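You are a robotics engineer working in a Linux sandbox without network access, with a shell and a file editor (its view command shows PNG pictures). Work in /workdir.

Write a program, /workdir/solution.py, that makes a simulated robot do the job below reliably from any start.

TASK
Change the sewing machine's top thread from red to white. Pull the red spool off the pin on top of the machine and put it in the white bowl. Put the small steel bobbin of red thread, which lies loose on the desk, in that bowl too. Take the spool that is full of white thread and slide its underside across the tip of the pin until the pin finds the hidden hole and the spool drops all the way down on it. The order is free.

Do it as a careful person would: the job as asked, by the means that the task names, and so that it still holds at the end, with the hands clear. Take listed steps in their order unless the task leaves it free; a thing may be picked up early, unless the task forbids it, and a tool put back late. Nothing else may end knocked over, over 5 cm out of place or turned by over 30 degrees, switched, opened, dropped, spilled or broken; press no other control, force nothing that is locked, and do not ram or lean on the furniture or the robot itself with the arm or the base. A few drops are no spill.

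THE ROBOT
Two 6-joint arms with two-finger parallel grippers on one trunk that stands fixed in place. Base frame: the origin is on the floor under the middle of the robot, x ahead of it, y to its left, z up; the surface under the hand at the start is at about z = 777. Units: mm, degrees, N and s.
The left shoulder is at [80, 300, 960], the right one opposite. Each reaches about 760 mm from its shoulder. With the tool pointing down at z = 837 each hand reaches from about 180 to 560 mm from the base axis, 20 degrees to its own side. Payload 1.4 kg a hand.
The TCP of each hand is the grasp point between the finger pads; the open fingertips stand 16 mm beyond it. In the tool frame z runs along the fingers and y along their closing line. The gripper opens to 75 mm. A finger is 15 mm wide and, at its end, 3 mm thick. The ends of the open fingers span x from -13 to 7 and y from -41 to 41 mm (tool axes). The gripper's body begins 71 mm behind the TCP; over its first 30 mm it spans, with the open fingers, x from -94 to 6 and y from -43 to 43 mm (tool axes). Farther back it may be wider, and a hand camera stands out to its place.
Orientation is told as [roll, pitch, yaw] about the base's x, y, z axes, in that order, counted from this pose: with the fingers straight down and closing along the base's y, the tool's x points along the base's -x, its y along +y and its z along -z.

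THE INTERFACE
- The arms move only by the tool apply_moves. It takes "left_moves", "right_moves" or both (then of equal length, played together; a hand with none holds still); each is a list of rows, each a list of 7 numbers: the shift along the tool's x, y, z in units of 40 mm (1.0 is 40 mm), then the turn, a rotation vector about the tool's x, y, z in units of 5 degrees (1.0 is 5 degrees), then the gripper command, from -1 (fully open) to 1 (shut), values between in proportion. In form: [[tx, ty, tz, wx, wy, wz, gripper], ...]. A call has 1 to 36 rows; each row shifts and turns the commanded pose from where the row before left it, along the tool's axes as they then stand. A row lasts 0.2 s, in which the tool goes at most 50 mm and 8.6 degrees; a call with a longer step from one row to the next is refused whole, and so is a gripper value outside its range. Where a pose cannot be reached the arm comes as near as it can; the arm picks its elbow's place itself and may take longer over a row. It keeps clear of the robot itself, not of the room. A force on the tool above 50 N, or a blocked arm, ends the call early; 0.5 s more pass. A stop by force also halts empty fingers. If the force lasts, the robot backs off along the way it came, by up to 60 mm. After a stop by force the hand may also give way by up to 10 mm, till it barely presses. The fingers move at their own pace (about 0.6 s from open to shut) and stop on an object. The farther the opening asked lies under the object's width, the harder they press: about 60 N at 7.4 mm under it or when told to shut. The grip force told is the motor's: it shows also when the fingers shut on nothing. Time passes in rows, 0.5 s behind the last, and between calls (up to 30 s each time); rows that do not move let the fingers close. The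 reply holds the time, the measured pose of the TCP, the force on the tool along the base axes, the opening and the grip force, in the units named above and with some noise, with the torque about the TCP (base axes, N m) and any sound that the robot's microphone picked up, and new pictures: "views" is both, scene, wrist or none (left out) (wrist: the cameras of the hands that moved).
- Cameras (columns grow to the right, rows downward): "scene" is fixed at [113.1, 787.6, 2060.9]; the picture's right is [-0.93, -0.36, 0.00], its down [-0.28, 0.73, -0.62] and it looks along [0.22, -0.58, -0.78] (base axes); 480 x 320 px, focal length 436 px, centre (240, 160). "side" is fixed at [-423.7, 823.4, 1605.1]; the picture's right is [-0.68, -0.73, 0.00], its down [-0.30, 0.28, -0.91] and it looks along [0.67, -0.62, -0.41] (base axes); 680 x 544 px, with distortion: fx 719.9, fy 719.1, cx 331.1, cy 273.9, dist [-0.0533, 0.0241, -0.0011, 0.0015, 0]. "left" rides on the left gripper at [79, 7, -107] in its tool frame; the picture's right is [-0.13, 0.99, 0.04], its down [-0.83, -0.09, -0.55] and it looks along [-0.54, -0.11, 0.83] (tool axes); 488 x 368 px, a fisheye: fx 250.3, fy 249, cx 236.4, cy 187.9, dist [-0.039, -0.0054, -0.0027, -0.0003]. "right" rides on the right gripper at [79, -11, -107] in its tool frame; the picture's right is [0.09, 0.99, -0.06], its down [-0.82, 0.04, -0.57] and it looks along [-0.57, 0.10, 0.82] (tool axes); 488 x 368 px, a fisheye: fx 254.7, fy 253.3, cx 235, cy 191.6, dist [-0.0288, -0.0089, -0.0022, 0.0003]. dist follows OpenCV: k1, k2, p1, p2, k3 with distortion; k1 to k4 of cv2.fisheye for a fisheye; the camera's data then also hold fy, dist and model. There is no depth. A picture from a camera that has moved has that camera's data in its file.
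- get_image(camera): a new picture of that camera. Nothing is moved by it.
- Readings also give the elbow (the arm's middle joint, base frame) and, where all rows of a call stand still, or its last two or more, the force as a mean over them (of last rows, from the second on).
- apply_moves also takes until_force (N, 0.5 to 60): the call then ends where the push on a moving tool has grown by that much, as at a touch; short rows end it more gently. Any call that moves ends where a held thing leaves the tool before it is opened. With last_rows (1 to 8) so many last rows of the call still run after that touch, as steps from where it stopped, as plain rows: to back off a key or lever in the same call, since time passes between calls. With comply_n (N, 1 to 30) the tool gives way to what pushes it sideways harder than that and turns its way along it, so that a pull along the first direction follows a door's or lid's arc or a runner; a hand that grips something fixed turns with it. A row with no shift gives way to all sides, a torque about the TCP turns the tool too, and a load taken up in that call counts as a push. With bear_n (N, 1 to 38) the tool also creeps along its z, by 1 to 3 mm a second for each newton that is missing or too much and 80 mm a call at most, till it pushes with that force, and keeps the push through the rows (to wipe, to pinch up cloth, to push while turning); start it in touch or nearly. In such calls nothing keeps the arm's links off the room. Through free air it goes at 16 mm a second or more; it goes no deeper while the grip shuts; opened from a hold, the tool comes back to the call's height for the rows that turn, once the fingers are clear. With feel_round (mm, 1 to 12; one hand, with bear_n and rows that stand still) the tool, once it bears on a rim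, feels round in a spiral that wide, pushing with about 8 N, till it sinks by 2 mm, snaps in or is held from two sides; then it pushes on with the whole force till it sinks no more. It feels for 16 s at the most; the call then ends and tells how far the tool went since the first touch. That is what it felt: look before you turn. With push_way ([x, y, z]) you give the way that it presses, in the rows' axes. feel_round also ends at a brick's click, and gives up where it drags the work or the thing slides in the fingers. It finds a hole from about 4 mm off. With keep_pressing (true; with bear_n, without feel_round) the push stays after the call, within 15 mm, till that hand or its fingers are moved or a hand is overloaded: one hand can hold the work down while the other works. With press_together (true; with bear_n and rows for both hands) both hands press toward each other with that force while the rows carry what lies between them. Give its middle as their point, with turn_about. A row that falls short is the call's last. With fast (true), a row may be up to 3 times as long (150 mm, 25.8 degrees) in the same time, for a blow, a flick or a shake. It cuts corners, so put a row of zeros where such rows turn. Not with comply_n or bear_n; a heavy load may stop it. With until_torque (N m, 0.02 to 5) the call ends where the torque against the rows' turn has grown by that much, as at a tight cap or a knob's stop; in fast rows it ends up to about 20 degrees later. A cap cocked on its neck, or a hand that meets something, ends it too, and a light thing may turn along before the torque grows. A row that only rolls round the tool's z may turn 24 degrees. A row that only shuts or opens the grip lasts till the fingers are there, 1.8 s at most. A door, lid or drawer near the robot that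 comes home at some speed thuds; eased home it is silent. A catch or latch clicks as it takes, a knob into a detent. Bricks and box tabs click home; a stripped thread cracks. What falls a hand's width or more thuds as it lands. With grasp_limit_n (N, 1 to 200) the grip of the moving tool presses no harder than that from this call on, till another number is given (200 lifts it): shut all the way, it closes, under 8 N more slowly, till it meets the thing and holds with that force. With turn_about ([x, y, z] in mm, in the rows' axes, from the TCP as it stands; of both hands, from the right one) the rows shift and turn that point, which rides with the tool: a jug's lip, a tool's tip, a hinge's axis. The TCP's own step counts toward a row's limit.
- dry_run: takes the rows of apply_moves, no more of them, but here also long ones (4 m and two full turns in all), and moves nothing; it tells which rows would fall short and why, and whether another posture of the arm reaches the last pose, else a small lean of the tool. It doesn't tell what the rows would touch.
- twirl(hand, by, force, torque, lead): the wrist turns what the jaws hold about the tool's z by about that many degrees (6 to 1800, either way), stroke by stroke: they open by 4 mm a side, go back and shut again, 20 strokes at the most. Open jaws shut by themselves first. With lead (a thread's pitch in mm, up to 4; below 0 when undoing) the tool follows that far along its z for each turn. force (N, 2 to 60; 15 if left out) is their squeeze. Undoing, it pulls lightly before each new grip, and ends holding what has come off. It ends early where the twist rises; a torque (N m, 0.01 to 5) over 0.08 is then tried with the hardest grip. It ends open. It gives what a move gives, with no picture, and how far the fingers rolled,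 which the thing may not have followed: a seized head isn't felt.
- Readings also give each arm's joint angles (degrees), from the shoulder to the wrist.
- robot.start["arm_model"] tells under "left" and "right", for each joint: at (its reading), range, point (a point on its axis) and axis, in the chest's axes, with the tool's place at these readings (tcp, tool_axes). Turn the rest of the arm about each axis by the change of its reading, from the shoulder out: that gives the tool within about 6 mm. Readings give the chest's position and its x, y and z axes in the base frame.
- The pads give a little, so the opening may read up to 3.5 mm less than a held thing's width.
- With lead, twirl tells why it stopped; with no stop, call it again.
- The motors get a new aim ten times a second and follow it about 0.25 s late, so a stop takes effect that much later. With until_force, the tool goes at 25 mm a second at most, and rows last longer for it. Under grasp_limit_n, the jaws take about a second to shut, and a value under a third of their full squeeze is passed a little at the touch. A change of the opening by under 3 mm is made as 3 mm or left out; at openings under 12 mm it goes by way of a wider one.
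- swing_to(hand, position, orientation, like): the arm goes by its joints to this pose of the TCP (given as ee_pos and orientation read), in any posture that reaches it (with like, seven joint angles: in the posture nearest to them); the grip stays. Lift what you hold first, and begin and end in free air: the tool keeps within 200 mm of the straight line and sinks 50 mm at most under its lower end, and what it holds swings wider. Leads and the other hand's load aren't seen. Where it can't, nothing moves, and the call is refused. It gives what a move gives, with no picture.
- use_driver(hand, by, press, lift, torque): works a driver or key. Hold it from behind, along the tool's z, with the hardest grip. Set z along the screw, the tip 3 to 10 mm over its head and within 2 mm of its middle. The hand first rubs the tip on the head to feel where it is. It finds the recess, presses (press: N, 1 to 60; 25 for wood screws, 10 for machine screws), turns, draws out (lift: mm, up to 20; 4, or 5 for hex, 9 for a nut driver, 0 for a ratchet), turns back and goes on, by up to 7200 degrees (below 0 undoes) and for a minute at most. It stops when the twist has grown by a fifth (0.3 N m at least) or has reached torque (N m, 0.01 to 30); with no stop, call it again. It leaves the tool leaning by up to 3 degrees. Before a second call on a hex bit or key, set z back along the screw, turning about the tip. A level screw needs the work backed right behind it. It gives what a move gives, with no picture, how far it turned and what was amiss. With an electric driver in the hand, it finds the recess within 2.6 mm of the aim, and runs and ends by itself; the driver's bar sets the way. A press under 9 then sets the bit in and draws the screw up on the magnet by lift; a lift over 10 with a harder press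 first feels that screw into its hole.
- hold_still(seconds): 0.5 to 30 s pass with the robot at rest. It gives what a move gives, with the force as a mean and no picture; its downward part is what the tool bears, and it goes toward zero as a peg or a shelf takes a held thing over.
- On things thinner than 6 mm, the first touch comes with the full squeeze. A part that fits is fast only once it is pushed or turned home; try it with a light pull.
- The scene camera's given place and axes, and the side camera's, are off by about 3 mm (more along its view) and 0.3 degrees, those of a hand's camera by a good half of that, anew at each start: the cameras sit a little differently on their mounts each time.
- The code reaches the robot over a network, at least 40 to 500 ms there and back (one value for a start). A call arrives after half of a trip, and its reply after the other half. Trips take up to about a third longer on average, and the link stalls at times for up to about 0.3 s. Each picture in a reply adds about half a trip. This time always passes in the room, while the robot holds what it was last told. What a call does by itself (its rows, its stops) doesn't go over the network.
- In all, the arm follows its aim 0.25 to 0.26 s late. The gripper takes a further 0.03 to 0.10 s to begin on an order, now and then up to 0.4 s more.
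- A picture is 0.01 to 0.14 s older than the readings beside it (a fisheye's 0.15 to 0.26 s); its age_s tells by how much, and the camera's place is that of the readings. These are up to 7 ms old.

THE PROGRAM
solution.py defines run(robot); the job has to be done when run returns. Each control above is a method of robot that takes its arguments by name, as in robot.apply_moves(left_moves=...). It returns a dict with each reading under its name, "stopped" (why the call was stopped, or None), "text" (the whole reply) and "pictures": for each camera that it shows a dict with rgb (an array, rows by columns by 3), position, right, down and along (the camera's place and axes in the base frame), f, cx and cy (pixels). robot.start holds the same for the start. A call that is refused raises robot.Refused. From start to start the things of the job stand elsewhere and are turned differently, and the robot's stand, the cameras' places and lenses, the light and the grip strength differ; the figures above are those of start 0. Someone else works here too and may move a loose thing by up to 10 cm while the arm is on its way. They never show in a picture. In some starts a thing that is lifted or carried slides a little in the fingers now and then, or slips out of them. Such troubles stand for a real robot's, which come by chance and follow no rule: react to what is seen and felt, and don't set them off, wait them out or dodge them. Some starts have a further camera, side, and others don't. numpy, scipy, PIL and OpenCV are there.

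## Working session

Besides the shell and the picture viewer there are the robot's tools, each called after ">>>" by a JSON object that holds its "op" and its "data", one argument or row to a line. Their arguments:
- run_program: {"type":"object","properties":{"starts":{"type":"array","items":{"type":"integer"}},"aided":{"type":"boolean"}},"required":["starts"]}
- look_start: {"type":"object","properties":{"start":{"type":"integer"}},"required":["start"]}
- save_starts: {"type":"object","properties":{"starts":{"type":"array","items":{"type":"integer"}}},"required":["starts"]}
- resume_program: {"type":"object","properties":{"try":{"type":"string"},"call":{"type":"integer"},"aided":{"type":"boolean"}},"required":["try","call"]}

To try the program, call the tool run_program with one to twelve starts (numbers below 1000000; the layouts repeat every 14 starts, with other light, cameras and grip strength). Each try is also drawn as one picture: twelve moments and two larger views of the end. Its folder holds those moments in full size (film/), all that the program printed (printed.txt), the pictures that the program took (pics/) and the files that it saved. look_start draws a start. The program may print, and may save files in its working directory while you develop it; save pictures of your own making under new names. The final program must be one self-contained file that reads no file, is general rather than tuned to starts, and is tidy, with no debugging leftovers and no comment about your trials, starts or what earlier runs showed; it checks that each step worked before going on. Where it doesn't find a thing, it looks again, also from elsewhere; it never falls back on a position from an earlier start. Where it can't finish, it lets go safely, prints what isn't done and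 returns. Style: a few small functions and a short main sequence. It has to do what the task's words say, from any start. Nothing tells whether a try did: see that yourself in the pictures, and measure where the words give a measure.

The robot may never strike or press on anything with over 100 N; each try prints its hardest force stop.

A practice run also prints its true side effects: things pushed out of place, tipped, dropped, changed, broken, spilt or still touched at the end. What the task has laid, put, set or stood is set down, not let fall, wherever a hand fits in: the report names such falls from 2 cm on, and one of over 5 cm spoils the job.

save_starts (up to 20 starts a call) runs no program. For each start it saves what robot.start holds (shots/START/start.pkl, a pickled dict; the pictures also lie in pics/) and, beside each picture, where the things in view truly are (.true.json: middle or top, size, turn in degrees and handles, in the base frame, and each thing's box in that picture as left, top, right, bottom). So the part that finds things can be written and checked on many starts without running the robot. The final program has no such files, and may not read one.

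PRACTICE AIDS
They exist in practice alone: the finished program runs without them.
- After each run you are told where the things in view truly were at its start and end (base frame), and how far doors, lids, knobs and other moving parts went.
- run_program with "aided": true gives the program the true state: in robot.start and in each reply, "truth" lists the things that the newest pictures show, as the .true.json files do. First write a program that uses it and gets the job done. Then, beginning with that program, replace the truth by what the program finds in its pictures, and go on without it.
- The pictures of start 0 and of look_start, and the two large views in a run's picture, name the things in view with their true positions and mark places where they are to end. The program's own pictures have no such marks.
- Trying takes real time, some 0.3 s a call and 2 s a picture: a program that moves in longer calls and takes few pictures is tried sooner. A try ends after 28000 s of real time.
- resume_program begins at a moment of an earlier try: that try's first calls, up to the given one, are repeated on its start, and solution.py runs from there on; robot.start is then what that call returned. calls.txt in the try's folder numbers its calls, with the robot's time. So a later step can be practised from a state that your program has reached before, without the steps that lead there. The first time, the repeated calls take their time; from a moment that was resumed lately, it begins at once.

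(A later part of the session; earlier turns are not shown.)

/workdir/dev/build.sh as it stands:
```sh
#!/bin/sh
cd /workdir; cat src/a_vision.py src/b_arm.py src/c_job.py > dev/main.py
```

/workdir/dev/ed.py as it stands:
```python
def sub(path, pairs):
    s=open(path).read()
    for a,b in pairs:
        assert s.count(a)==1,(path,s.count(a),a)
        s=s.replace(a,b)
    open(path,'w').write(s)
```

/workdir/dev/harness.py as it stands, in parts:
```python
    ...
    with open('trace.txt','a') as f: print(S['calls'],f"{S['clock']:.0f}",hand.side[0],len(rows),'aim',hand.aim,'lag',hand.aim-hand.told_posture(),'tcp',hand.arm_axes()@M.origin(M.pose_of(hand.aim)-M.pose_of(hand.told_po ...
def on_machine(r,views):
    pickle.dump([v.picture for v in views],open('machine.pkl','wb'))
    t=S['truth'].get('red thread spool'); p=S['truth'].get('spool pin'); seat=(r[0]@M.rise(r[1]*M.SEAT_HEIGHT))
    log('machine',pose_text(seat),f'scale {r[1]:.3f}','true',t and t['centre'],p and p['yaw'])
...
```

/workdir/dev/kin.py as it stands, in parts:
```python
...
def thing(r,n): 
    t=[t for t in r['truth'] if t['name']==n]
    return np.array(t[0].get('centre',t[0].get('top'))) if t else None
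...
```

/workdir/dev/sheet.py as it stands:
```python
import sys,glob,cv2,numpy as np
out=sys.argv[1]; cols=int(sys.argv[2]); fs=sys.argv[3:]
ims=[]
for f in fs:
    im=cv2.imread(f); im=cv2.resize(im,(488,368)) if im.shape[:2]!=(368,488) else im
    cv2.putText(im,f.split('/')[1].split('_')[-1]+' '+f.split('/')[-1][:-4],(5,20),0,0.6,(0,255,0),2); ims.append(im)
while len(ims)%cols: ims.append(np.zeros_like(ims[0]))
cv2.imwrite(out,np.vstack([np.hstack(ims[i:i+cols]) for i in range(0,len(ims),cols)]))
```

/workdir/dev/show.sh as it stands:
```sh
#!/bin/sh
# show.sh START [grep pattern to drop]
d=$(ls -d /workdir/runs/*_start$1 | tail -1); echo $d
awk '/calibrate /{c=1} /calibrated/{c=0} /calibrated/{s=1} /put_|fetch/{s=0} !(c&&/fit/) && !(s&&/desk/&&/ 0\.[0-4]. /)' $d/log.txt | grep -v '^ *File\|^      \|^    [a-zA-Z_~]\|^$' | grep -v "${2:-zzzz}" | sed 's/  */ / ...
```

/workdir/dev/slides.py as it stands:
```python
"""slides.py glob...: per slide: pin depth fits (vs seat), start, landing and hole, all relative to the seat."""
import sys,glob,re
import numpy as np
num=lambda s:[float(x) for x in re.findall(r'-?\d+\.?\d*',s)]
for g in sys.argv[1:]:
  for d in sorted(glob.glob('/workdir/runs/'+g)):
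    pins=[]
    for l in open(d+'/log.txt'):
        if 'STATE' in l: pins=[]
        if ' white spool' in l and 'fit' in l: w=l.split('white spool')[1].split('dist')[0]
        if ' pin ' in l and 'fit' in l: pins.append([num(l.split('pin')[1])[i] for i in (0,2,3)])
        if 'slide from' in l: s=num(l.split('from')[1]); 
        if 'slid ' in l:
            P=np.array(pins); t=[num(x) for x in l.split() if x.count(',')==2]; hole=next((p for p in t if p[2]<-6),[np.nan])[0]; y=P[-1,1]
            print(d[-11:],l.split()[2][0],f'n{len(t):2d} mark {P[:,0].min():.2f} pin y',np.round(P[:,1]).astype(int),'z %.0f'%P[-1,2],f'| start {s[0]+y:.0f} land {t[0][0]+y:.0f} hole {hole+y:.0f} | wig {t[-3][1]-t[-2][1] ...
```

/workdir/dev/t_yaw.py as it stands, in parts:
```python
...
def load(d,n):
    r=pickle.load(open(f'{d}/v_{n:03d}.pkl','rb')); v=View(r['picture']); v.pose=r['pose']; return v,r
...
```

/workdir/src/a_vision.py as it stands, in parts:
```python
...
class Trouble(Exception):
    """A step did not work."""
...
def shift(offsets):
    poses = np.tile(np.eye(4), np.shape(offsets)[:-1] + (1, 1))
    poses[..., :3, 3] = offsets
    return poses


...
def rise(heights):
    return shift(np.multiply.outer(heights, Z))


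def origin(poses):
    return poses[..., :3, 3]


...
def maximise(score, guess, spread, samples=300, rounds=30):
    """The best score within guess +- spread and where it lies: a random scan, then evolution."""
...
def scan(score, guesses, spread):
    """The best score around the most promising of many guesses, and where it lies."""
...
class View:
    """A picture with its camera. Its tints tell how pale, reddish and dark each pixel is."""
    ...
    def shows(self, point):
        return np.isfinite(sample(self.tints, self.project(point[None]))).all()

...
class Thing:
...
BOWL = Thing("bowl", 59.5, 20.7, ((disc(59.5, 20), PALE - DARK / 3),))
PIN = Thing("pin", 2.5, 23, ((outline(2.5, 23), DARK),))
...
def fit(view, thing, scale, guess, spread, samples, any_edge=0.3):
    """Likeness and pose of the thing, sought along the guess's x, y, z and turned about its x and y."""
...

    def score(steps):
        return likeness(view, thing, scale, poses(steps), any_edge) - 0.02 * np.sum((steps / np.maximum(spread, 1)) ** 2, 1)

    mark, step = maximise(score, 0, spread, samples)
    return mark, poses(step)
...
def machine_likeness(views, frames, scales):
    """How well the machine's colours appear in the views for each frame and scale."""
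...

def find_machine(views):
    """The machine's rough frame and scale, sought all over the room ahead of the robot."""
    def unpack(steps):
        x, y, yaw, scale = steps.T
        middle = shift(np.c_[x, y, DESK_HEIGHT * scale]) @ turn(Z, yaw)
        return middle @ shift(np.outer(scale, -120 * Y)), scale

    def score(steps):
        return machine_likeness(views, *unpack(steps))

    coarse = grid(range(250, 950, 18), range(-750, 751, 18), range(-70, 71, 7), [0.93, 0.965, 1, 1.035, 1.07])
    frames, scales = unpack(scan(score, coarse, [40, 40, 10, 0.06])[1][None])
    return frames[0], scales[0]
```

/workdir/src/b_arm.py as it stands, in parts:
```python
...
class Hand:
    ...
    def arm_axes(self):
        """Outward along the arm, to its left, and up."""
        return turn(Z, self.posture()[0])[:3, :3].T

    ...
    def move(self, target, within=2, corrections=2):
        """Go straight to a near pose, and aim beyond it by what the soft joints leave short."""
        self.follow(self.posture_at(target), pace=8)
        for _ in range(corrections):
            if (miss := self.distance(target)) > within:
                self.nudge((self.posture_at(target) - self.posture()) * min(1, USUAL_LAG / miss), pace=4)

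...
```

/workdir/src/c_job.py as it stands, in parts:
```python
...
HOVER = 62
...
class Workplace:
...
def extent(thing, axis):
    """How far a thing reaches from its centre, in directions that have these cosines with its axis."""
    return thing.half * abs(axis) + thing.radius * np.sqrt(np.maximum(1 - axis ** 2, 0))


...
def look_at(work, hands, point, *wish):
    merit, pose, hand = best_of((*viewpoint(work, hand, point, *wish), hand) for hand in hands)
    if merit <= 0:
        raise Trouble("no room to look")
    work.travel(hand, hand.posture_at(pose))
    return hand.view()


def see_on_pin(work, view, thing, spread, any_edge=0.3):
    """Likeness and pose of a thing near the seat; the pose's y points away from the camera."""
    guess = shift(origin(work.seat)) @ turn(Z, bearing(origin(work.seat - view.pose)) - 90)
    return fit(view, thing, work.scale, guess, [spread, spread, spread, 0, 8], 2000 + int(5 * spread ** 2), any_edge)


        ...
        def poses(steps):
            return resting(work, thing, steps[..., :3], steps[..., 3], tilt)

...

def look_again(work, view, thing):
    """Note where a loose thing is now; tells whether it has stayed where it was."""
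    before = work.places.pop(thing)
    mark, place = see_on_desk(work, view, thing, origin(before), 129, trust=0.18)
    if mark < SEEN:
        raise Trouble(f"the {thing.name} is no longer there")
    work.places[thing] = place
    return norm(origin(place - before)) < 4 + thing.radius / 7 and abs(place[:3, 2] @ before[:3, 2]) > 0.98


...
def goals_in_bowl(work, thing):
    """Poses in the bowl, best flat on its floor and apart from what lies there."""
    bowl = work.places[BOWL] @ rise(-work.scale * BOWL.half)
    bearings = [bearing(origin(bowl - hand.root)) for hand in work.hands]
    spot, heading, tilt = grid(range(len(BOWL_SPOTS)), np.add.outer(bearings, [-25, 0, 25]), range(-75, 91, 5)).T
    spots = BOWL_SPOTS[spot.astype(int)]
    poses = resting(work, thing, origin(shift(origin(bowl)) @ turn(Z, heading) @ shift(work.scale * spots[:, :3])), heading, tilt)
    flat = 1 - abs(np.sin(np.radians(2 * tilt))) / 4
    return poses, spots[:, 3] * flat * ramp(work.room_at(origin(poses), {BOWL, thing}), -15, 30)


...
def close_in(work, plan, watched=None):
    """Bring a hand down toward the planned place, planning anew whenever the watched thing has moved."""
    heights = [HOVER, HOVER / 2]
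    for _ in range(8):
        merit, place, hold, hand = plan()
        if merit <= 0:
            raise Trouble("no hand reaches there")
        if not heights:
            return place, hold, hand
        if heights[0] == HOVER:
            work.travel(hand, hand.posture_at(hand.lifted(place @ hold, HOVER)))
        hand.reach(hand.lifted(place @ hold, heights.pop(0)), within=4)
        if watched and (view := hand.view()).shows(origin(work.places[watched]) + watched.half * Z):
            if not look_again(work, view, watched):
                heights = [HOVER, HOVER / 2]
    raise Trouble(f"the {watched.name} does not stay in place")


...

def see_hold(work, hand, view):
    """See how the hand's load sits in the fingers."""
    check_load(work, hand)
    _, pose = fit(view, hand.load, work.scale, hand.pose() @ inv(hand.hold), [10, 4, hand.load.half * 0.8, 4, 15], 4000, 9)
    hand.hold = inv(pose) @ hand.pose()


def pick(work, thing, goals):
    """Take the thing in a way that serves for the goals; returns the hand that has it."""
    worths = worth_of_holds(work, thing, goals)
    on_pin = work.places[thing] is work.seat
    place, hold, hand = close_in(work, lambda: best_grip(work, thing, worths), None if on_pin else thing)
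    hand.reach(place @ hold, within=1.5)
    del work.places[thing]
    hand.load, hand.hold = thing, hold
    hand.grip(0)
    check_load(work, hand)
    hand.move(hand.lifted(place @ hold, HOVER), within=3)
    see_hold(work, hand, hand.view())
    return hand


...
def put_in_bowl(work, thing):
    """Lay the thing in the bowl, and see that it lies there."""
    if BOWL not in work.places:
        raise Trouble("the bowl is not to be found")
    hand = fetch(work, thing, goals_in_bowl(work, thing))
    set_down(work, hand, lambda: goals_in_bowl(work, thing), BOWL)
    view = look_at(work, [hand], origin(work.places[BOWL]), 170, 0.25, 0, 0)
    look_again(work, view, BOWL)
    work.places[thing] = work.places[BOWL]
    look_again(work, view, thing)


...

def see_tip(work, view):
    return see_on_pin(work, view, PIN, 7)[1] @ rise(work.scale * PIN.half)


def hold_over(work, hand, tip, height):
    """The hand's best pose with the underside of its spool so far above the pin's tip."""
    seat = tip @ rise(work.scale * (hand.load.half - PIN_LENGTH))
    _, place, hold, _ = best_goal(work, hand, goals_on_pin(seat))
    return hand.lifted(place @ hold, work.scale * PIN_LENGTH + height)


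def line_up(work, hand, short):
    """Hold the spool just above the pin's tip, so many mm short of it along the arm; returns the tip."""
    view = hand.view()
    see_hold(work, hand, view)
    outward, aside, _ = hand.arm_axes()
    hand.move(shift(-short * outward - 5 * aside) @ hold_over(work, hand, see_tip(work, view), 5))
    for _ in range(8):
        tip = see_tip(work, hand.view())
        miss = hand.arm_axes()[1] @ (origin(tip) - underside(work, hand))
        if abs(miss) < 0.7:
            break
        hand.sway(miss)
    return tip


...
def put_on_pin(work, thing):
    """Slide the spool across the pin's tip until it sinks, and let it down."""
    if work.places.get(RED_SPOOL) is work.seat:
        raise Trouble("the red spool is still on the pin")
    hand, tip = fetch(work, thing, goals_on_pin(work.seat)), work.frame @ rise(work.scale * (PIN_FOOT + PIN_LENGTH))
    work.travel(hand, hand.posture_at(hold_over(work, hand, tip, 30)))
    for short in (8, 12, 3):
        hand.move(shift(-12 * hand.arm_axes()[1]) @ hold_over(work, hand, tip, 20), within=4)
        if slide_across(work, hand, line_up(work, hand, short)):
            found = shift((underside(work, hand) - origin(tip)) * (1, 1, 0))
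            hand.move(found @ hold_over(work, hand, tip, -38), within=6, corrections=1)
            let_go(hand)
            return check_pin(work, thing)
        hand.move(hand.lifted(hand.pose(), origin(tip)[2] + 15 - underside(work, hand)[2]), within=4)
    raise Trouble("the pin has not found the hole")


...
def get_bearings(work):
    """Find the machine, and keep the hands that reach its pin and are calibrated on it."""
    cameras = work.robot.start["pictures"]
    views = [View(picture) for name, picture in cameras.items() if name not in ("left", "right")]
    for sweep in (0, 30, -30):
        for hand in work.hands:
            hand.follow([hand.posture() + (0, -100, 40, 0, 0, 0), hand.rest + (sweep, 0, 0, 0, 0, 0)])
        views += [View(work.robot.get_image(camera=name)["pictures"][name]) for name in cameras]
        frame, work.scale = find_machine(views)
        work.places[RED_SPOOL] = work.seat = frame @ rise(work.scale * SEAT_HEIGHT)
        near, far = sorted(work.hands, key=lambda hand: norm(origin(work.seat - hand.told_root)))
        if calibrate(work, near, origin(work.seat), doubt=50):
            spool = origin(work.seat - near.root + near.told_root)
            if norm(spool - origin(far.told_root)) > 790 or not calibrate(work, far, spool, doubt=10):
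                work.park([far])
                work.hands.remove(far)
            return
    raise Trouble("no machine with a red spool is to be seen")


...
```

```bash
cd /workdir && grep -h -A6 "let_go" runs/021_start*/log.txt | grep "desk" | grep -v " bowl" | sed 's/  */ /g' | cut -c1-110; python3 - <<'EOF'
import sys; sys.path.insert(0,'dev')
from ed import sub
sub('src/a_vision.py',[
('''def find_machine(views):
    """The machine's rough frame and scale, sought all over the room ahead of the robot."""''',
'''def find_machine(fixed, carried):
    """The machine's rough frame and scale: sought in all the views, then refined in those of the fixed cameras."""'''),
('''    def score(steps):
        return machine_likeness(views, *unpack(steps))

''',''),
('''    frames, scales = unpack(scan(score, coarse, [40, 40, 10, 0.06])[1][None])
''','''    _, rough = scan(lambda steps: machine_likeness(fixed + carried, *unpack(steps)), coarse, [40, 40, 10, 0.06])
    _, fine = maximise(lambda steps: machine_likeness(fixed, *unpack(steps)), rough, [30, 30, 10, 0.04])
    frames, scales = unpack(fine[None])
''')])
sub('src/c_job.py',[
('''    cameras = work.robot.start["pictures"]
    views = [View(picture) for name, picture in cameras.items() if name not in ("left", "right")]
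''','''    cameras = sorted(work.robot.start["pictures"].keys() - {"left", "right"})
    fixed, carried = [View(work.robot.start["pictures"][name]) for name in cameras], []
'''),
('''        views += [View(work.robot.get_image(camera=name)["pictures"][name]) for name in cameras]
        frame, work.scale = find_machine(views)
''','''        fixed += [View(work.robot.get_image(camera=name)["pictures"][name]) for name in cameras]
        carried += [hand.view() for hand in work.hands]
        frame, work.scale = find_machine(fixed, carried)
'''),
('''def look_again(work''','''def in_sight(work, view, thing):
    """Whether the picture shows the top of the thing's place, and for the bowl, from above its rim."""
    top = origin(work.places[thing]) + thing.half * Z
    return view.shows(top) and (thing is not BOWL or origin(view.pose)[2] > top[2] + 25)


def look_again(work'''),
('''        if merit <= 0:
            raise Trouble("no hand reaches there")
''','''        if merit <= 0:
            work.places.pop(watched, None)
            raise Trouble("no hand reaches there")
'''),
('''        if watched and (view := hand.view()).shows(origin(work.places[watched]) + watched.half * Z):
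            if not look_again(work, view, watched):
                heights = [HOVER, HOVER / 2]
''','''        if watched and in_sight(work, view := hand.view(), watched) and not look_again(work, view, watched):
            heights = [HOVER, HOVER / 2]
'''),
("170, 0.25, 0, 0)","240, 0.42, 0, 8)"),
('''def line_up(work, hand, short):
    """Hold the spool just above the pin's tip, so many mm short of it along the arm; returns the tip."""
    view = hand.view()
    see_hold(work, hand, view)
    outward, aside, _ = hand.arm_axes()
    hand.move(shift(-short * outward - 5 * aside) @ hold_over(work, hand, see_tip(work, view), 5))
''','''def line_up(work, hand, tip, short):
    """Hold the spool just above the pin's tip, so many mm short of it along the arm; returns the tip as seen."""
    see_hold(work, hand)
    outward, aside, _ = hand.arm_axes()
    hand.move(shift(-short * outward - 5 * aside) @ hold_over(work, hand, tip, 7))
'''),
('''        tip = see_tip(work, hand.view())
''','''        tip = see_on_pin(work, hand.view(), PIN, 7)[1] @ rise(work.scale * PIN.half)
'''),
('''def see_tip(work, view):
    return see_on_pin(work, view, PIN, 7)[1] @ rise(work.scale * PIN.half)


''',''),
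("line_up(work, hand, short))","line_up(work, hand, tip, short))"),
("for short in (8, 12, 3):","for short in (9, 14, 4):"),
("def see_hold(work, hand, view):","def see_hold(work, hand):"),
("    see_hold(work, hand, hand.view())\n","    see_hold(work, hand)\n"),
('''    _, pose = fit(view, hand.load, work.scale, hand.pose() @ inv(hand.hold), [10, 4, hand.load.half * 0.8, 4, 15], 4000, 9)
''','''    spread = [10, 4, 0.8 * hand.load.half, 4, 15]
    _, pose = fit(hand.view(), hand.load, work.scale, hand.pose() @ inv(hand.hold), spread, 4000, 9)
'''),
])
sub('dev/harness.py',[("def on_machine(r,views):\n","def on_machine(r,views,more):\n    views=views+more\n")])
EOF
sh dev/build.sh
```

```text
 207 desk v25 bobbin 0.60 [ 443.8 -140.1 695.3] tilt 0 hd 2 off [7.7 2.6] dz 14.8
 264 desk v29 red spool 0.73 [ 433.4 -144.3 697.6] tilt 0 hd -3 off [-2. -1.] dz -0.6
 181 desk v24 bobbin 0.56 [ 413.7 -286.3 723.4] tilt 0 hd -15 off [10.8 -1.9] dz 15.1
 230 desk v28 red spool 0.77 [ 419.6 -286.8 723.5] tilt 90 hd 2 off [18. -3.] dz 8.0
 175 desk v24 bobbin 0.59 [ 402.4 -201.8 706.4] tilt 0 hd 5 off [12.4 1.3] dz 12.1
 224 desk v28 red spool 0.81 [ 392. -210.1 700.8] tilt 90 hd 5 off [ 3.2 -5.3] dz -0.6
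 134 desk v19 bobbin 0.57 [ 324.7 -662.2 809.2] tilt 0 hd 14 off [ 7.1 -10. ] dz 15.9
 182 desk v23 red spool 0.73 [ 315.1 -644.2 818. ] tilt 90 hd 128 off [-1. 7.5] dz 16.5
 213 desk v28 bobbin 0.57 [ 433.9 -244.3 738. ] tilt 0 hd -2 off [ 7.7 -7.5] dz 15.7
 263 desk v32 red spool 0.70 [ 437. -233.9 739.3] tilt 90 hd 143 off [10.5 1.5] dz 9.7
 148 desk v25 bobbin 0.46 [778.4 64.2 776. ] tilt 0 hd 4 off [ 2.1 -3.5] dz 4.5
 253 desk v41 red spool 0.65 [780.3 53.7 794.5] tilt 90 hd 90 off [ 1. -11.8] dz 14.9
```

```bash
cd /workdir && sh dev/show.sh 11 'grip?\|fit ' 140 | sed -n '/put_in_bowl red/,/put_on_pin/p'; python3 dev/sheet.py dev/s.png 3 runs/021_start11/o_0{24,27,28}.png
```

```text
 181 put_in_bowl red spool
 181 fetch red spool
 181 pick red spool
 194 move r [ 523.1 -88.3 1072.3] tilt 40 hd 21 err [ 0.4 -0.9 0. ] F [2.2 0. 2.2] gap 51.8
 197 move r [ 525. -87.5 1036.4] tilt 40 hd 21 err [-0.2 0.2 -1.3] F [ 0.6 -0.9 -0.4] gap 51.8
 201 move r [ 525. -87.5 1005.4] tilt 40 hd 21 err [0.7 0.9 1.5] F [7.9 4.6 2.5] gap 51.8
 203 grip r 0 gap 22.9 50.1
 206 move r [ 525. -87.5 1067.4] tilt 40 hd 21 err [ 0.8 -0.1 1.6] F [-7. -4.5 -5. ] gap 22.9
 206 goal 0.59 [ 386.8 -285.2 751.9] tilt 25 hd 3
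 206 goal 0.59 [ 386.8 -285.2 751.9] tilt 25 hd 3
 214 move r [ 386.8 -285.2 813.9] tilt 25 hd 3 err [1.3 1.3 1. ] F [-0.1 0.6 0.2] gap 22.9
 214 desk v26 bowl 0.85 [ 401.9 -286.5 722.5] tilt 0 hd -3 off [-1. -2.1] dz 0.3
 214 goal 1.14 [ 385.8 -287.3 750.8] tilt 25 hd 3
 216 move r [ 385.8 -287.3 781.8] tilt 25 hd 3 err [ 1.7 -0. 1.9] F [0.4 1.6 2.5] gap 22.9
 216 desk v27 bowl 0.81 [ 401.9 -286.4 721.9] tilt 0 hd 6 off [-0. 0.1] dz -0.3
 216 goal 1.15 [ 385.7 -287.2 750.1] tilt 25 hd 3
 218 move r [ 385.7 -287.2 750.1] tilt 25 hd 3 err [-0.2 0.8 -0.2] F [-3.1 0. 2.2] gap 22.9
 218 let_go
 220 grip r 38.9 gap 38.9 0.1
 224 move r [ 385.9 -286.5 812.1] tilt 25 hd 3 err [ 0.2 0.5 -0.5] F [-0.6 -0.6 -2.5] gap 38.9
 226 grip r 52 gap 51.8 0.1
 230 desk v28 bowl 0.90 [ 401.7 -283.8 725. ] tilt 0 hd -9 off [-0.2 2.6] dz 2.8
 230 desk v28 red spool 0.77 [ 419.6 -286.8 723.5] tilt 90 hd 2 off [18. -3.] dz 8.0
 230 put_on_pin white spool
```

View /workdir/dev/s.png

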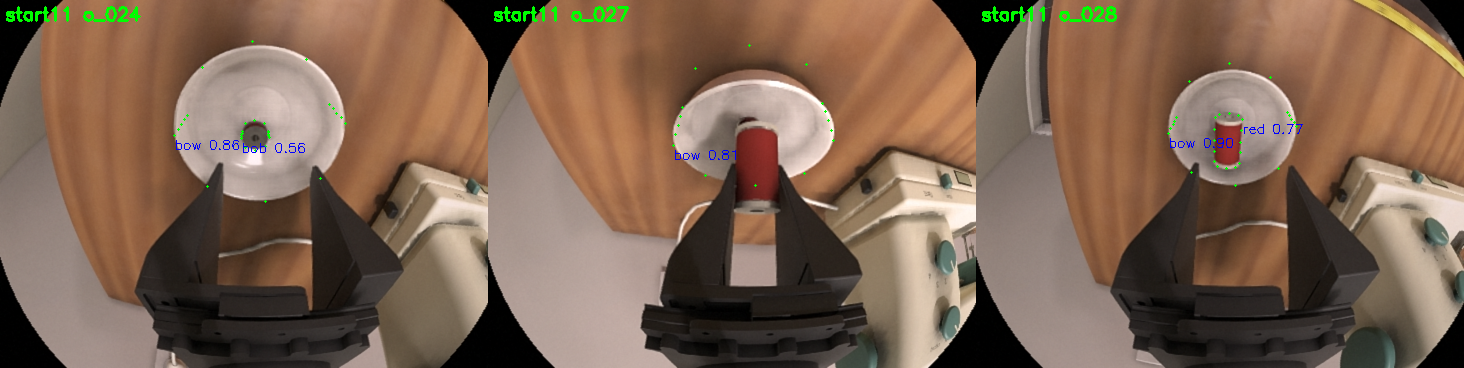

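```bash
cd /workdir && python3 - <<'EOF'
import sys; sys.path.insert(0,'dev')
from ed import sub
sub('src/c_job.py',[("    flat = 1 - abs(np.sin(np.radians(2 * tilt))) / 4\n","    flat = min(thing.half, thing.radius) / extent(thing, poses[:, 2, 2])\n")])
EOF
sh dev/build.sh
```

```text
(no output)
```

>>> {"op": "run_program", "data": {
  "starts": [0,15,16,17,23,26,27],
  "aided": true
}}

```text
start 0: the program ran to its end; ended at 449 s after 238 calls; force stops 0; side effects: none; picture: runs/022_start0/film.png
truly, at the start (base frame, mm): red thread spool middle [607.0, 18.0, 1099.0], turned -2.0 degrees; button bowl middle [505.0, -251.0, 799.0], turned -78.0 degrees; red bobbin middle [454.0, -43.0, 783.0], turned 15.0 degrees; white thread spool middle [459.0, 370.0, 803.0], turned 83.0 degrees; spool pin top [607.0, 18.0, 1073.0], turned -2.0 degrees; bobbin cover middle [534.0, 286.0, 853.0], slid to 0.0 (shut 0.0, open 33.0); soft tape measure middle [329.0, 401.0, 778.0], its own corners [[316.0, -379.0, 778.0], [358.0, 1180.0, 778.0], [341.0, 1180.0, 778.0], [299.0, -379.0, 778.0]], 100% lying open; start button middle [543.0, 288.0, 954.0], slid to -0.0 (shut 0.0, open 3.0); reverse button middle [543.0, 288.0, 995.0], slid to -0.0 (shut 0.0, open 3.0); needle bar middle [608.0, 282.0, 921.0], slid to 0.1 (shut 0.0, open 29.0); presser foot middle [622.0, 283.0, 887.0], slid to 8.3 (shut 0.0, open 8.0); presser foot lever middle [623.0, 205.0, 957.0], turned to 38.0 degrees (shut 0.0, open 38.0); blue test strip middle [477.0, 533.0, 778.0], its own corners [[396.0, 480.0, 778.0], [562.0, 491.0, 778.0], [558.0, 584.0, 778.0], [392.0, 573.0, 778.0]], 100% lying open; sewing machine middle [600.0, 144.0, 951.0], turned -92.0 degrees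; speed slider middle [502.0, 42.0, 824.0], slid to 0.0 (shut 0.0, open 42.0); sewing machine power switch middle [560.0, -59.0, 808.0], slid to 0.0 (shut 0.0, open 10.0)
truly, at the end (base frame, mm): red thread spool middle [496.0, -247.0, 804.0], turned -48.0 degrees; button bowl middle [505.0, -251.0, 799.0], turned -78.0 degrees; red bobbin middle [528.0, -251.0, 790.0], turned -20.0 degrees; white thread spool middle [606.0, 19.0, 1099.0], turned 46.0 degrees; spool pin top [607.0, 18.0, 1073.0], turned -2.0 degrees; reverse button middle [543.0, 288.0, 995.0], slid to -0.0 (shut 0.0, open 3.0); start button middle [543.0, 288.0, 954.0], slid to -0.0 (shut 0.0, open 3.0); needle bar middle [608.0, 282.0, 921.0], slid to 0.1 (shut 0.0, open 29.0); bobbin cover middle [534.0, 286.0, 853.0], slid to 0.0 (shut 0.0, open 33.0); presser foot middle [622.0, 283.0, 887.0], slid to 8.3 (shut 0.0, open 8.0); soft tape measure middle [329.0, 401.0, 778.0], its own corners [[316.0, -379.0, 778.0], [358.0, 1180.0, 778.0], [341.0, 1180.0, 778.0], [299.0, -379.0, 778.0]], 100% lying open; sewing machine middle [600.0, 144.0, 951.0], turned -92.0 degrees; hand wheel middle [595.0, -73.0, 1014.0], turned to 0.0 degrees (shut 0.0, open 360.0); stitch pattern dial middle [517.0, 14.0, 998.0], turned to -35.0 degrees (shut -35.0, open 35.0); blue test strip middle [477.0, 533.0, 778.0], its own corners [[396.0, 480.0, 778.0], [562.0, 491.0, 778.0], [558.0, 584.0, 778.0], [392.0, 573.0, 778.0]], 100% lying open; stitch length dial middle [517.0, 14.0, 917.0], turned to -20.0 degrees (shut -60.0, open 60.0)
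truly, parts that move: bobbin cover slides from 0 (shut) to 33 (open) mm: 0 at the start, 0 to 0 on the way, 0 at the end; start button slides from 0 (shut) to 3 (open) mm: -0 at the start, -0 to -0 on the way, -0 at the end; reverse button slides from 0 (shut) to 3 (open) mm: -0 at the start, -0 to -0 on the way, -0 at the end; needle bar slides from 0 (shut) to 29 (open) mm: 0.1 at the start, 0.1 to 0.1 on the way, 0.1 at the end; presser foot slides from 0 (shut) to 8 (open) mm: 8.3 at the start, 8.3 to 8.3 on the way, 8.3 at the end; presser foot lever turns from 0 (shut) to 38 (open) degrees: 38 at the start, 38 to 38 on the way, 38 at the end; speed slider slides from 0 (shut) to 42 (open) mm: 0 at the start, 0 to 0 on the way, 0 at the end; sewing machine power switch slides from 0 (shut) to 10 (open) mm: 0 at the start, 0 to 0 on the way, 0 at the end

start 15: the program ran to its end; ended at 403 s after 222 calls; force stops 0; side effects: none; picture: runs/022_start15/film.png
truly, at the start (base frame, mm): red thread spool middle [636.0, -1.0, 1031.0], turned -3.0 degrees; button bowl middle [439.0, -257.0, 749.0], turned -74.0 degrees; red bobbin middle [486.0, 80.0, 734.0], turned 24.0 degrees; white thread spool middle [517.0, 265.0, 753.0], turned 44.0 degrees; spool pin top [636.0, -1.0, 1006.0], turned -3.0 degrees; soft tape measure middle [383.0, 363.0, 729.0], its own corners [[354.0, -368.0, 729.0], [427.0, 1093.0, 729.0], [411.0, 1094.0, 729.0], [338.0, -367.0, 729.0]], 100% lying open; start button middle [582.0, 252.0, 894.0], slid to -0.0 (shut 0.0, open 3.0); reverse button middle [582.0, 252.0, 933.0], slid to -0.0 (shut 0.0, open 3.0); bobbin cover middle [573.0, 251.0, 799.0], slid to 0.0 (shut 0.0, open 31.0); needle bar middle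 [642.0, 246.0, 864.0], slid to 0.1 (shut 0.0, open 27.0); presser foot middle [655.0, 247.0, 831.0], slid to 7.8 (shut 0.0, open 8.0); blue test strip middle [524.0, 484.0, 729.0], its own corners [[447.0, 436.0, 729.0], [603.0, 443.0, 729.0], [601.0, 530.0, 729.0], [445.0, 523.0, 729.0]], 100% lying open; presser foot lever middle [654.0, 173.0, 897.0], turned to 38.0 degrees (shut 0.0, open 38.0); sewing machine middle [632.0, 116.0, 892.0], turned -93.0 degrees; hand wheel middle [622.0, -87.0, 951.0], turned to 0.0 degrees (shut 0.0, open 360.0); speed slider middle [538.0, 23.0, 772.0], slid to 0.0 (shut 0.0, open 39.0)
truly, at the end (base frame, mm): red thread spool middle [438.0, -255.0, 753.0], turned -52.0 degrees; button bowl middle [447.0, -256.0, 749.0], turned -74.0 degrees; red bobbin middle [469.0, -256.0, 741.0], turned 11.0 degrees; white thread spool middle [637.0, -1.0, 1031.0], turned 32.0 degrees; spool pin top [636.0, -1.0, 1006.0], turned -3.0 degrees; reverse button middle [582.0, 252.0, 933.0], slid to -0.0 (shut 0.0, open 3.0); start button middle [582.0, 252.0, 894.0], slid to -0.0 (shut 0.0, open 3.0); needle bar middle [642.0, 246.0, 864.0], slid to 0.1 (shut 0.0, open 27.0); hand wheel middle [622.0, -87.0, 951.0], turned to 0.0 degrees (shut 0.0, open 360.0); bobbin cover middle [573.0, 251.0, 799.0], slid to 0.0 (shut 0.0, open 31.0); soft tape measure middle [383.0, 363.0, 729.0], its own corners [[354.0, -368.0, 729.0], [427.0, 1093.0, 729.0], [411.0, 1094.0, 729.0], [338.0, -367.0, 729.0]], 100% lying open; presser foot middle [655.0, 247.0, 831.0], slid to 7.8 (shut 0.0, open 8.0); stitch pattern dial middle [551.0, -4.0, 935.0], turned to -35.0 degrees (shut -35.0, open 35.0); sewing machine middle [632.0, 116.0, 892.0], turned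 -93.0 degrees
truly, parts that move: start button slides from 0 (shut) to 3 (open) mm: -0 at the start, -0 to -0 on the way, -0 at the end; reverse button slides from 0 (shut) to 3 (open) mm: -0 at the start, -0 to -0 on the way, -0 at the end; bobbin cover slides from 0 (shut) to 31 (open) mm: 0 at the start, 0 to 0 on the way, 0 at the end; needle bar slides from 0 (shut) to 27 (open) mm: 0.1 at the start, 0.1 to 0.1 on the way, 0.1 at the end; presser foot slides from 0 (shut) to 8 (open) mm: 7.8 at the start, 7.8 to 7.8 on the way, 7.8 at the end; presser foot lever turns from 0 (shut) to 38 (open) degrees: 38 at the start, 38 to 38 on the way, 38 at the end; hand wheel turns from 0 (shut) to 360 (open) degrees: 0 at the start, 0 to 0 on the way, 0 at the end; speed slider slides from 0 (shut) to 39 (open) mm: 0 at the start, 0 to 0 on the way, 0 at the end

start 16: the program ran to its end; ended at 292 s after 176 calls; force stops 0; side effects: none; picture: runs/022_start16/film.png
truly, at the start (base frame, mm): red thread spool middle [703.0, -447.0, 1141.0], turned -45.0 degrees; button bowl middle [349.0, -537.0, 830.0], turned -115.0 degrees; red bobbin middle [556.0, -231.0, 814.0], turned -22.0 degrees; white thread spool middle [641.0, -202.0, 835.0], turned -68.0 degrees; spool pin top [703.0, -447.0, 1114.0], turned -45.0 degrees; speed slider middle [640.0, -355.0, 857.0], slid to 0.0 (shut 0.0, open 43.0); stitch length dial middle [631.0, -387.0, 953.0], turned to -20.0 degrees (shut -60.0, open 60.0); stitch pattern dial middle [631.0, -387.0, 1036.0], turned to -35.0 degrees (shut -35.0, open 35.0); hand wheel middle [628.0, -507.0, 1053.0], turned to 0.0 degrees (shut 0.0, open 360.0); sewing machine middle [785.0, -347.0, 988.0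], turned -135.0 degrees
truly, at the end (base frame, mm): red thread spool middle [345.0, -532.0, 829.0], turned -125.0 degrees; button bowl middle [349.0, -537.0, 830.0], turned -115.0 degrees; red bobbin middle [344.0, -561.0, 822.0], turned -34.0 degrees; white thread spool middle [702.0, -447.0, 1141.0], turned -94.0 degrees; spool pin top [703.0, -447.0, 1114.0], turned -45.0 degrees; stitch pattern dial middle [631.0, -387.0, 1036.0], turned to -35.0 degrees (shut -35.0, open 35.0); hand wheel middle [628.0, -507.0, 1053.0], turned to -0.0 degrees (shut 0.0, open 360.0); stitch length dial middle [631.0, -387.0, 953.0], turned to -20.0 degrees (shut -60.0, open 60.0); speed slider middle [640.0, -355.0, 857.0], slid to 0.0 (shut 0.0, open 43.0); sewing machine power switch middle [612.0, -471.0, 840.0], slid to 0.0 (shut 0.0, open 11.0); sewing machine middle [785.0, -347.0, 988.0], turned -135.0 degrees
truly, parts that move: speed slider slides from 0 (shut) to 43 (open) mm: 0 at the start, 0 to 0 on the way, 0 at the end; stitch length dial turns from -60 (shut) to 60 (open) degrees: -20 at the start, -20 to -20 on the way, -20 at the end; stitch pattern dial turns from -35 (shut) to 35 (open) degrees: -35 at the start, -35 to -35 on the way, -35 at the end; hand wheel turns from 0 (shut) to 360 (open) degrees: 0 at the start, 0 to 0 on the way, -0 at the end; sewing machine power switch slides from 0 (shut) to 11 (open) mm: 0 at the start, 0 to 0 on the way, 0 at the end; presser foot lever turns from 0 (shut) to 38 (open) degrees: 38 at the start, 38 to 38 on the way, 38 at the end; reverse button slides from 0 (shut) to 3 (open) mm: -0 at the start, -0 to -0 on the way, -0 at the end; start button slides from 0 (shut) to 3 (open) mm: -0 at the start, -0 to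 -0 on the way, -0 at the end

start 17: the program ran to its end; ended at 298 s after 156 calls; force stops 0; side effects: none; picture: runs/022_start17/film.png
truly, at the start (base frame, mm): red thread spool middle [530.0, -67.0, 988.0], turned -5.0 degrees; button bowl middle [399.0, -346.0, 719.0], turned -14.0 degrees; red bobbin middle [322.0, -146.0, 705.0], turned 58.0 degrees; white thread spool middle [356.0, 50.0, 723.0], turned -52.0 degrees; spool pin top [530.0, -67.0, 965.0], turned -5.0 degrees; reverse button middle [488.0, 177.0, 895.0], slid to -0.0 (shut 0.0, open 3.0); start button middle [488.0, 177.0, 858.0], slid to -0.0 (shut 0.0, open 3.0); bobbin cover middle [480.0, 175.0, 768.0], slid to 0.0 (shut 0.0, open 30.0); hand wheel middle [513.0, -148.0, 912.0], turned to 0.0 degrees (shut 0.0, open 360.0); soft tape measure middle [303.0, 290.0, 700.0], its own corners [[247.0, -405.0, 700.0], [374.0, 983.0, 700.0], [359.0, 984.0, 700.0], [232.0, -404.0, 700.0]], 100% lying open; needle bar middle [546.0, 168.0, 829.0], slid to 0.1 (shut 0.0, open 26.0); blue test strip middle [443.0, 399.0, 700.0], its own corners [[368.0, 357.0, 700.0], [516.0, 357.0, 700.0], [518.0, 440.0, 700.0], [369.0, 440.0, 700.0]], 100% lying open; presser foot middle [558.0, 168.0, 798.0], slid to 7.4 (shut 0.0, open 7.0); stitch pattern dial middle [449.0, -66.0, 897.0], turned to -35.0 degrees (shut -35.0, open 35.0); sewing machine power switch middle [483.0, -133.0, 728.0], slid to 0.0 (shut 0.0, open 9.0); stitch length dial middle [449.0, -66.0, 825.0], turned to -20.0 degrees (shut -60.0, open 60.0)
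truly, at the end (base frame, mm): red thread spool middle [390.0, -346.0, 724.0], turned -60.0 degrees; button bowl middle [399.0, -346.0, 719.0], turned -14.0 degrees; red bobbin middle [419.0, -349.0, 712.0], turned 27.0 degrees; white thread spool middle [530.0, -66.0, 988.0], turned -76.0 degrees; spool pin top [530.0, -67.0, 965.0], turned -5.0 degrees; reverse button middle [488.0, 177.0, 895.0], slid to -0.0 (shut 0.0, open 3.0); hand wheel middle [513.0, -148.0, 912.0], turned to -0.0 degrees (shut 0.0, open 360.0); start button middle [488.0, 177.0, 858.0], slid to -0.0 (shut 0.0, open 3.0); stitch pattern dial middle [449.0, -66.0, 897.0], turned to -35.0 degrees (shut -35.0, open 35.0); needle bar middle [546.0, 168.0, 829.0], slid to 0.1 (shut 0.0, open 26.0); bobbin cover middle [480.0, 175.0, 768.0], slid to 0.0 (shut 0.0, open 30.0); stitch length dial middle [449.0, -66.0, 825.0], turned to -20.0 degrees (shut -60.0, open 60.0); presser foot middle [558.0, 168.0, 798.0], slid to 7.4 (shut 0.0, open 7.0)
truly, parts that move: reverse button slides from 0 (shut) to 3 (open) mm: -0 at the start, -0 to -0 on the way, -0 at the end; start button slides from 0 (shut) to 3 (open) mm: -0 at the start, -0 to -0 on the way, -0 at the end; bobbin cover slides from 0 (shut) to 30 (open) mm: 0 at the start, 0 to 0 on the way, 0 at the end; hand wheel turns from 0 (shut) to 360 (open) degrees: 0 at the start, 0 to 0 on the way, -0 at the end; needle bar slides from 0 (shut) to 26 (open) mm: 0.1 at the start, 0.1 to 0.1 on the way, 0.1 at the end; presser foot slides from 0 (shut) to 7 (open) mm: 7.4 at the start, 7.4 to 7.4 on the way, 7.4 at the end; stitch pattern dial turns from -35 (shut) to 35 (open) degrees: -35 at the start, -35 to -35 on the way, -35 at the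 end; sewing machine power switch slides from 0 (shut) to 9 (open) mm: 0 at the start, 0 to 0 on the way, 0 at the end

start 23: the program ran to its end; ended at 458 s after 229 calls; force stops 0; side effects: none; picture: runs/022_start23/film.png
truly, at the start (base frame, mm): red thread spool middle [744.0, 297.0, 1112.0], turned 39.0 degrees; button bowl middle [795.0, 59.0, 810.0], turned 82.0 degrees; red bobbin middle [617.0, 88.0, 794.0], turned -86.0 degrees; white thread spool middle [527.0, 296.0, 814.0], turned 40.0 degrees; spool pin top [744.0, 297.0, 1086.0], turned 39.0 degrees; soft tape measure middle [281.0, 403.0, 789.0], its own corners [[785.0, -196.0, 789.0], [-210.0, 1012.0, 789.0], [-223.0, 1001.0, 789.0], [772.0, -206.0, 789.0]], 100% lying open; bobbin cover middle [512.0, 451.0, 864.0], slid to 0.0 (shut 0.0, open 33.0); start button middle [518.0, 459.0, 966.0], slid to -0.0 (shut 0.0, open 3.0); reverse button middle [518.0, 459.0, 1007.0], slid to -0.0 (shut 0.0, open 3.0); speed slider middle [648.0, 246.0, 835.0], slid to 0.0 (shut 0.0, open 42.0); needle bar middle [570.0, 498.0, 933.0], slid to 0.1 (shut 0.0, open 29.0); presser foot middle [580.0, 507.0, 898.0], slid to 8.3 (shut 0.0, open 8.0); sewing machine middle [656.0, 387.0, 963.0], turned -51.0 degrees; presser foot lever middle [632.0, 449.0, 969.0], turned to 38.0 degrees (shut 0.0, open 38.0); stitch length dial middle [678.0, 234.0, 929.0], turned to -20.0 degrees (shut -60.0, open 60.0); stitch pattern dial middle [678.0, 234.0, 1009.0], turned to -35.0 degrees (shut -35.0, open 35.0)
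truly, at the end (base frame, mm): red thread spool middle [791.0, 50.0, 808.0], turned 77.0 degrees; button bowl middle [795.0, 59.0, 810.0], turned 82.0 degrees; red bobbin middle [809.0, 79.0, 801.0], turned 180.0 degrees; white thread spool middle [742.0, 297.0, 1112.0], turned 27.0 degrees; spool pin top [744.0, 297.0, 1086.0], turned 39.0 degrees; reverse button middle [518.0, 459.0, 1007.0], slid to -0.0 (shut 0.0, open 3.0); start button middle [518.0, 459.0, 966.0], slid to -0.0 (shut 0.0, open 3.0); needle bar middle [570.0, 498.0, 933.0], slid to 0.1 (shut 0.0, open 29.0); bobbin cover middle [512.0, 451.0, 864.0], slid to 0.0 (shut 0.0, open 33.0); presser foot middle [580.0, 507.0, 898.0], slid to 8.3 (shut 0.0, open 8.0); stitch pattern dial middle [678.0, 234.0, 1009.0], turned to -35.0 degrees (shut -35.0, open 35.0); sewing machine middle [656.0, 387.0, 963.0], turned -51.0 degrees; soft tape measure middle [281.0, 403.0, 789.0], its own corners [[785.0, -196.0, 789.0], [-210.0, 1012.0, 789.0], [-223.0, 1001.0, 789.0], [772.0, -206.0, 789.0]], 100% lying open; stitch length dial middle [678.0, 234.0, 929.0], turned to -20.0 degrees (shut -60.0, open 60.0); speed slider middle [648.0, 246.0, 835.0], slid to 0.0 (shut 0.0, open 42.0); blue test strip middle [306.0, 601.0, 789.0], its own corners [[279.0, 508.0, 789.0], [398.0, 625.0, 789.0], [333.0, 692.0, 789.0], [215.0, 575.0, 789.0]], 100% lying open
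truly, parts that move: bobbin cover slides from 0 (shut) to 33 (open) mm: 0 at the start, 0 to 0 on the way, 0 at the end; start button slides from 0 (shut) to 3 (open) mm: -0 at the start, -0 to -0 on the way, -0 at the end; reverse button slides from 0 (shut) to 3 (open) mm: -0 at the start, -0 to -0 on the way, -0 at the end; speed slider slides from 0 (shut) to 42 (open) mm: 0 at the start, 0 to 0 on the way, 0 at the end; needle bar slides from 0 (shut) to 29 (open) mm: 0.1 at the start, 0.1 to 0.1 on the way, 0.1 at the end; presser foot slides from 0 (shut) to 8 (open) mm: 8.3 at the start, 8.3 to 8.3 on the way, 8.3 at the end; presser foot lever turns from 0 (shut) to 38 (open) degrees: 38 at the start, 38 to 38 on the way, 38 at the end; stitch length dial turns from -60 (shut) to 60 (open) degrees: -20 at the start, -20 to -20 on the way, -20 at the end
Trouble with the bobbin: the bowl is no longer there
Trouble with the bobbin: the bowl is no longer there
Trouble with the red spool: the bowl is no longer there

start 26: the program ran to its end; ended at 383 s after 227 calls; force stops 0; side effects: none; picture: runs/022_start26/film.png
truly, at the start (base frame, mm): red thread spool middle [595.0, 563.0, 1129.0], turned 40.0 degrees; button bowl middle [724.0, 252.0, 820.0], turned -128.0 degrees; red bobbin middle [499.0, 340.0, 804.0], turned -53.0 degrees; white thread spool middle [255.0, 687.0, 824.0], turned -117.0 degrees; spool pin top [595.0, 563.0, 1103.0], turned 40.0 degrees; speed slider middle [497.0, 509.0, 846.0], slid to 0.0 (shut 0.0, open 43.0); stitch length dial middle [528.0, 497.0, 942.0], turned to -20.0 degrees (shut -60.0, open 60.0); stitch pattern dial middle [528.0, 497.0, 1025.0], turned to -35.0 degrees (shut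 -35.0, open 35.0); sewing machine power switch middle [610.0, 471.0, 830.0], slid to 0.0 (shut 0.0, open 11.0); hand wheel middle [647.0, 483.0, 1042.0], turned to -0.0 degrees (shut 0.0, open 360.0); sewing machine middle [504.0, 654.0, 977.0], turned -50.0 degrees; bobbin cover middle [356.0, 719.0, 876.0], slid to 0.0 (shut 0.0, open 34.0)
truly, at the end (base frame, mm): red thread spool middle [723.0, 246.0, 818.0], turned 81.0 degrees; button bowl middle [725.0, 251.0, 820.0], turned -128.0 degrees; red bobbin middle [735.0, 273.0, 811.0], turned -109.0 degrees; white thread spool middle [595.0, 563.0, 1129.0], turned 175.0 degrees; spool pin top [595.0, 563.0, 1103.0], turned 40.0 degrees; stitch pattern dial middle [528.0, 497.0, 1025.0], turned to -35.0 degrees (shut -35.0, open 35.0); stitch length dial middle [528.0, 497.0, 942.0], turned to -20.0 degrees (shut -60.0, open 60.0); hand wheel middle [647.0, 483.0, 1042.0], turned to 0.0 degrees (shut 0.0, open 360.0); speed slider middle [497.0, 509.0, 846.0], slid to 0.0 (shut 0.0, open 43.0); sewing machine middle [504.0, 654.0, 977.0], turned -50.0 degrees; reverse button middle [362.0, 726.0, 1022.0], slid to -0.0 (shut 0.0, open 3.0); sewing machine power switch middle [610.0, 471.0, 830.0], slid to 0.0 (shut 0.0, open 11.0); bobbin cover middle [356.0, 719.0, 876.0], slid to 0.0 (shut 0.0, open 34.0)
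truly, parts that move: speed slider slides from 0 (shut) to 43 (open) mm: 0 at the start, 0 to 0 on the way, 0 at the end; stitch length dial turns from -60 (shut) to 60 (open) degrees: -20 at the start, -20 to -20 on the way, -20 at the end; stitch pattern dial turns from -35 (shut) to 35 (open) degrees: -35 at the start, -35 to -35 on the way, -35 at the end; sewing machine power switch slides from 0 (shut) to 11 (open) mm: 0 at the start, 0 to 0 on the way, 0 at the end; hand wheel turns from 0 (shut) to 360 (open) degrees: -0 at the start, -0 to -0 on the way, 0 at the end; bobbin cover slides from 0 (shut) to 34 (open) mm: 0 at the start, 0 to 0 on the way, 0 at the end; reverse button slides from 0 (shut) to 3 (open) mm: -0 at the start, -0 to -0 on the way, -0 at the end; start button slides from 0 (shut) to 3 (open) mm: -0 at the start, -0 to -0 on the way, -0 at the end

start 27: the program ran to its end; ended at 334 s after 189 calls; force stops 0; side effects: none; picture: runs/022_start27/film.png
truly, at the start (base frame, mm): red thread spool middle [762.0, -191.0, 1121.0], turned -7.0 degrees; button bowl middle [604.0, -430.0, 813.0], turned 46.0 degrees; red bobbin middle [552.0, -130.0, 797.0], turned 111.0 degrees; white thread spool middle [625.0, -77.0, 817.0], turned 94.0 degrees; spool pin top [762.0, -191.0, 1094.0], turned -7.0 degrees; soft tape measure middle [513.0, 224.0, 791.0], its own corners [[428.0, -570.0, 791.0], [615.0, 1017.0, 791.0], [598.0, 1019.0, 791.0], [411.0, -568.0, 791.0]], 100% lying open; stitch length dial middle [669.0, -188.0, 934.0], turned to -20.0 degrees (shut -60.0, open 60.0); speed slider middle [657.0, -158.0, 838.0], slid to 0.0 (shut 0.0, open 43.0); blue test strip middle [677.0, 346.0, 791.0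], its own corners [[589.0, 300.0, 791.0], [760.0, 295.0, 791.0], [764.0, 390.0, 791.0], [594.0, 395.0, 791.0]], 100% lying open; stitch pattern dial middle [669.0, -188.0, 1016.0], turned to -35.0 degrees (shut -35.0, open 35.0); hand wheel middle [741.0, -284.0, 1033.0], turned to 0.0 degrees (shut 0.0, open 360.0); bobbin cover middle [713.0, 88.0, 868.0], slid to 0.0 (shut 0.0, open 34.0); start button middle [722.0, 89.0, 972.0], slid to -0.0 (shut 0.0, open 3.0); reverse button middle [722.0, 89.0, 1014.0], slid to -0.0 (shut 0.0, open 3.0); sewing machine middle [767.0, -63.0, 969.0], turned -97.0 degrees
truly, at the end (base frame, mm): red thread spool middle [601.0, -418.0, 819.0], turned -85.0 degrees; button bowl middle [604.0, -430.0, 813.0], turned 46.0 degrees; red bobbin middle [620.0, -435.0, 804.0], turned 79.0 degrees; white thread spool middle [764.0, -191.0, 1121.0], turned 59.0 degrees; spool pin top [762.0, -191.0, 1094.0], turned -7.0 degrees; stitch pattern dial middle [669.0, -188.0, 1016.0], turned to -35.0 degrees (shut -35.0, open 35.0); hand wheel middle [741.0, -284.0, 1033.0], turned to 0.0 degrees (shut 0.0, open 360.0); stitch length dial middle [669.0, -188.0, 934.0], turned to -20.0 degrees (shut -60.0, open 60.0); soft tape measure middle [513.0, 224.0, 791.0], its own corners [[428.0, -570.0, 791.0], [615.0, 1017.0, 791.0], [598.0, 1019.0, 791.0], [411.0, -568.0, 791.0]], 100% lying open; speed slider middle [657.0, -158.0, 838.0], slid to 0.0 (shut 0.0, open 43.0)
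truly, parts that move: stitch length dial turns from -60 (shut) to 60 (open) degrees: -20 at the start, -20 to -20 on the way, -20 at the end; speed slider slides from 0 (shut) to 43 (open) mm: 0 at the start, 0 to 0 on the way, 0 at the end; stitch pattern dial turns from -35 (shut) to 35 (open) degrees: -35 at the start, -35 to -35 on the way, -35 at the end; hand wheel turns from 0 (shut) to 360 (open) degrees: 0 at the start, 0 to 0 on the way, 0 at the end; bobbin cover slides from 0 (shut) to 34 (open) mm: 0 at the start, 0 to 0 on the way, 0 at the end; start button slides from 0 (shut) to 3 (open) mm: -0 at the start, -0 to -0 on the way, -0 at the end; reverse button slides from 0 (shut) to 3 (open) mm: -0 at the start, -0 to -0 on the way, -0 at the end; sewing machine power switch slides from 0 (shut) to 11 (open) mm: 0 at the start, 0 to 0 on the way, 0 at the end
Trouble with the red spool: the right hand does not get where it is sent
Trouble with the red spool: the right hand does not get where it is sent
```

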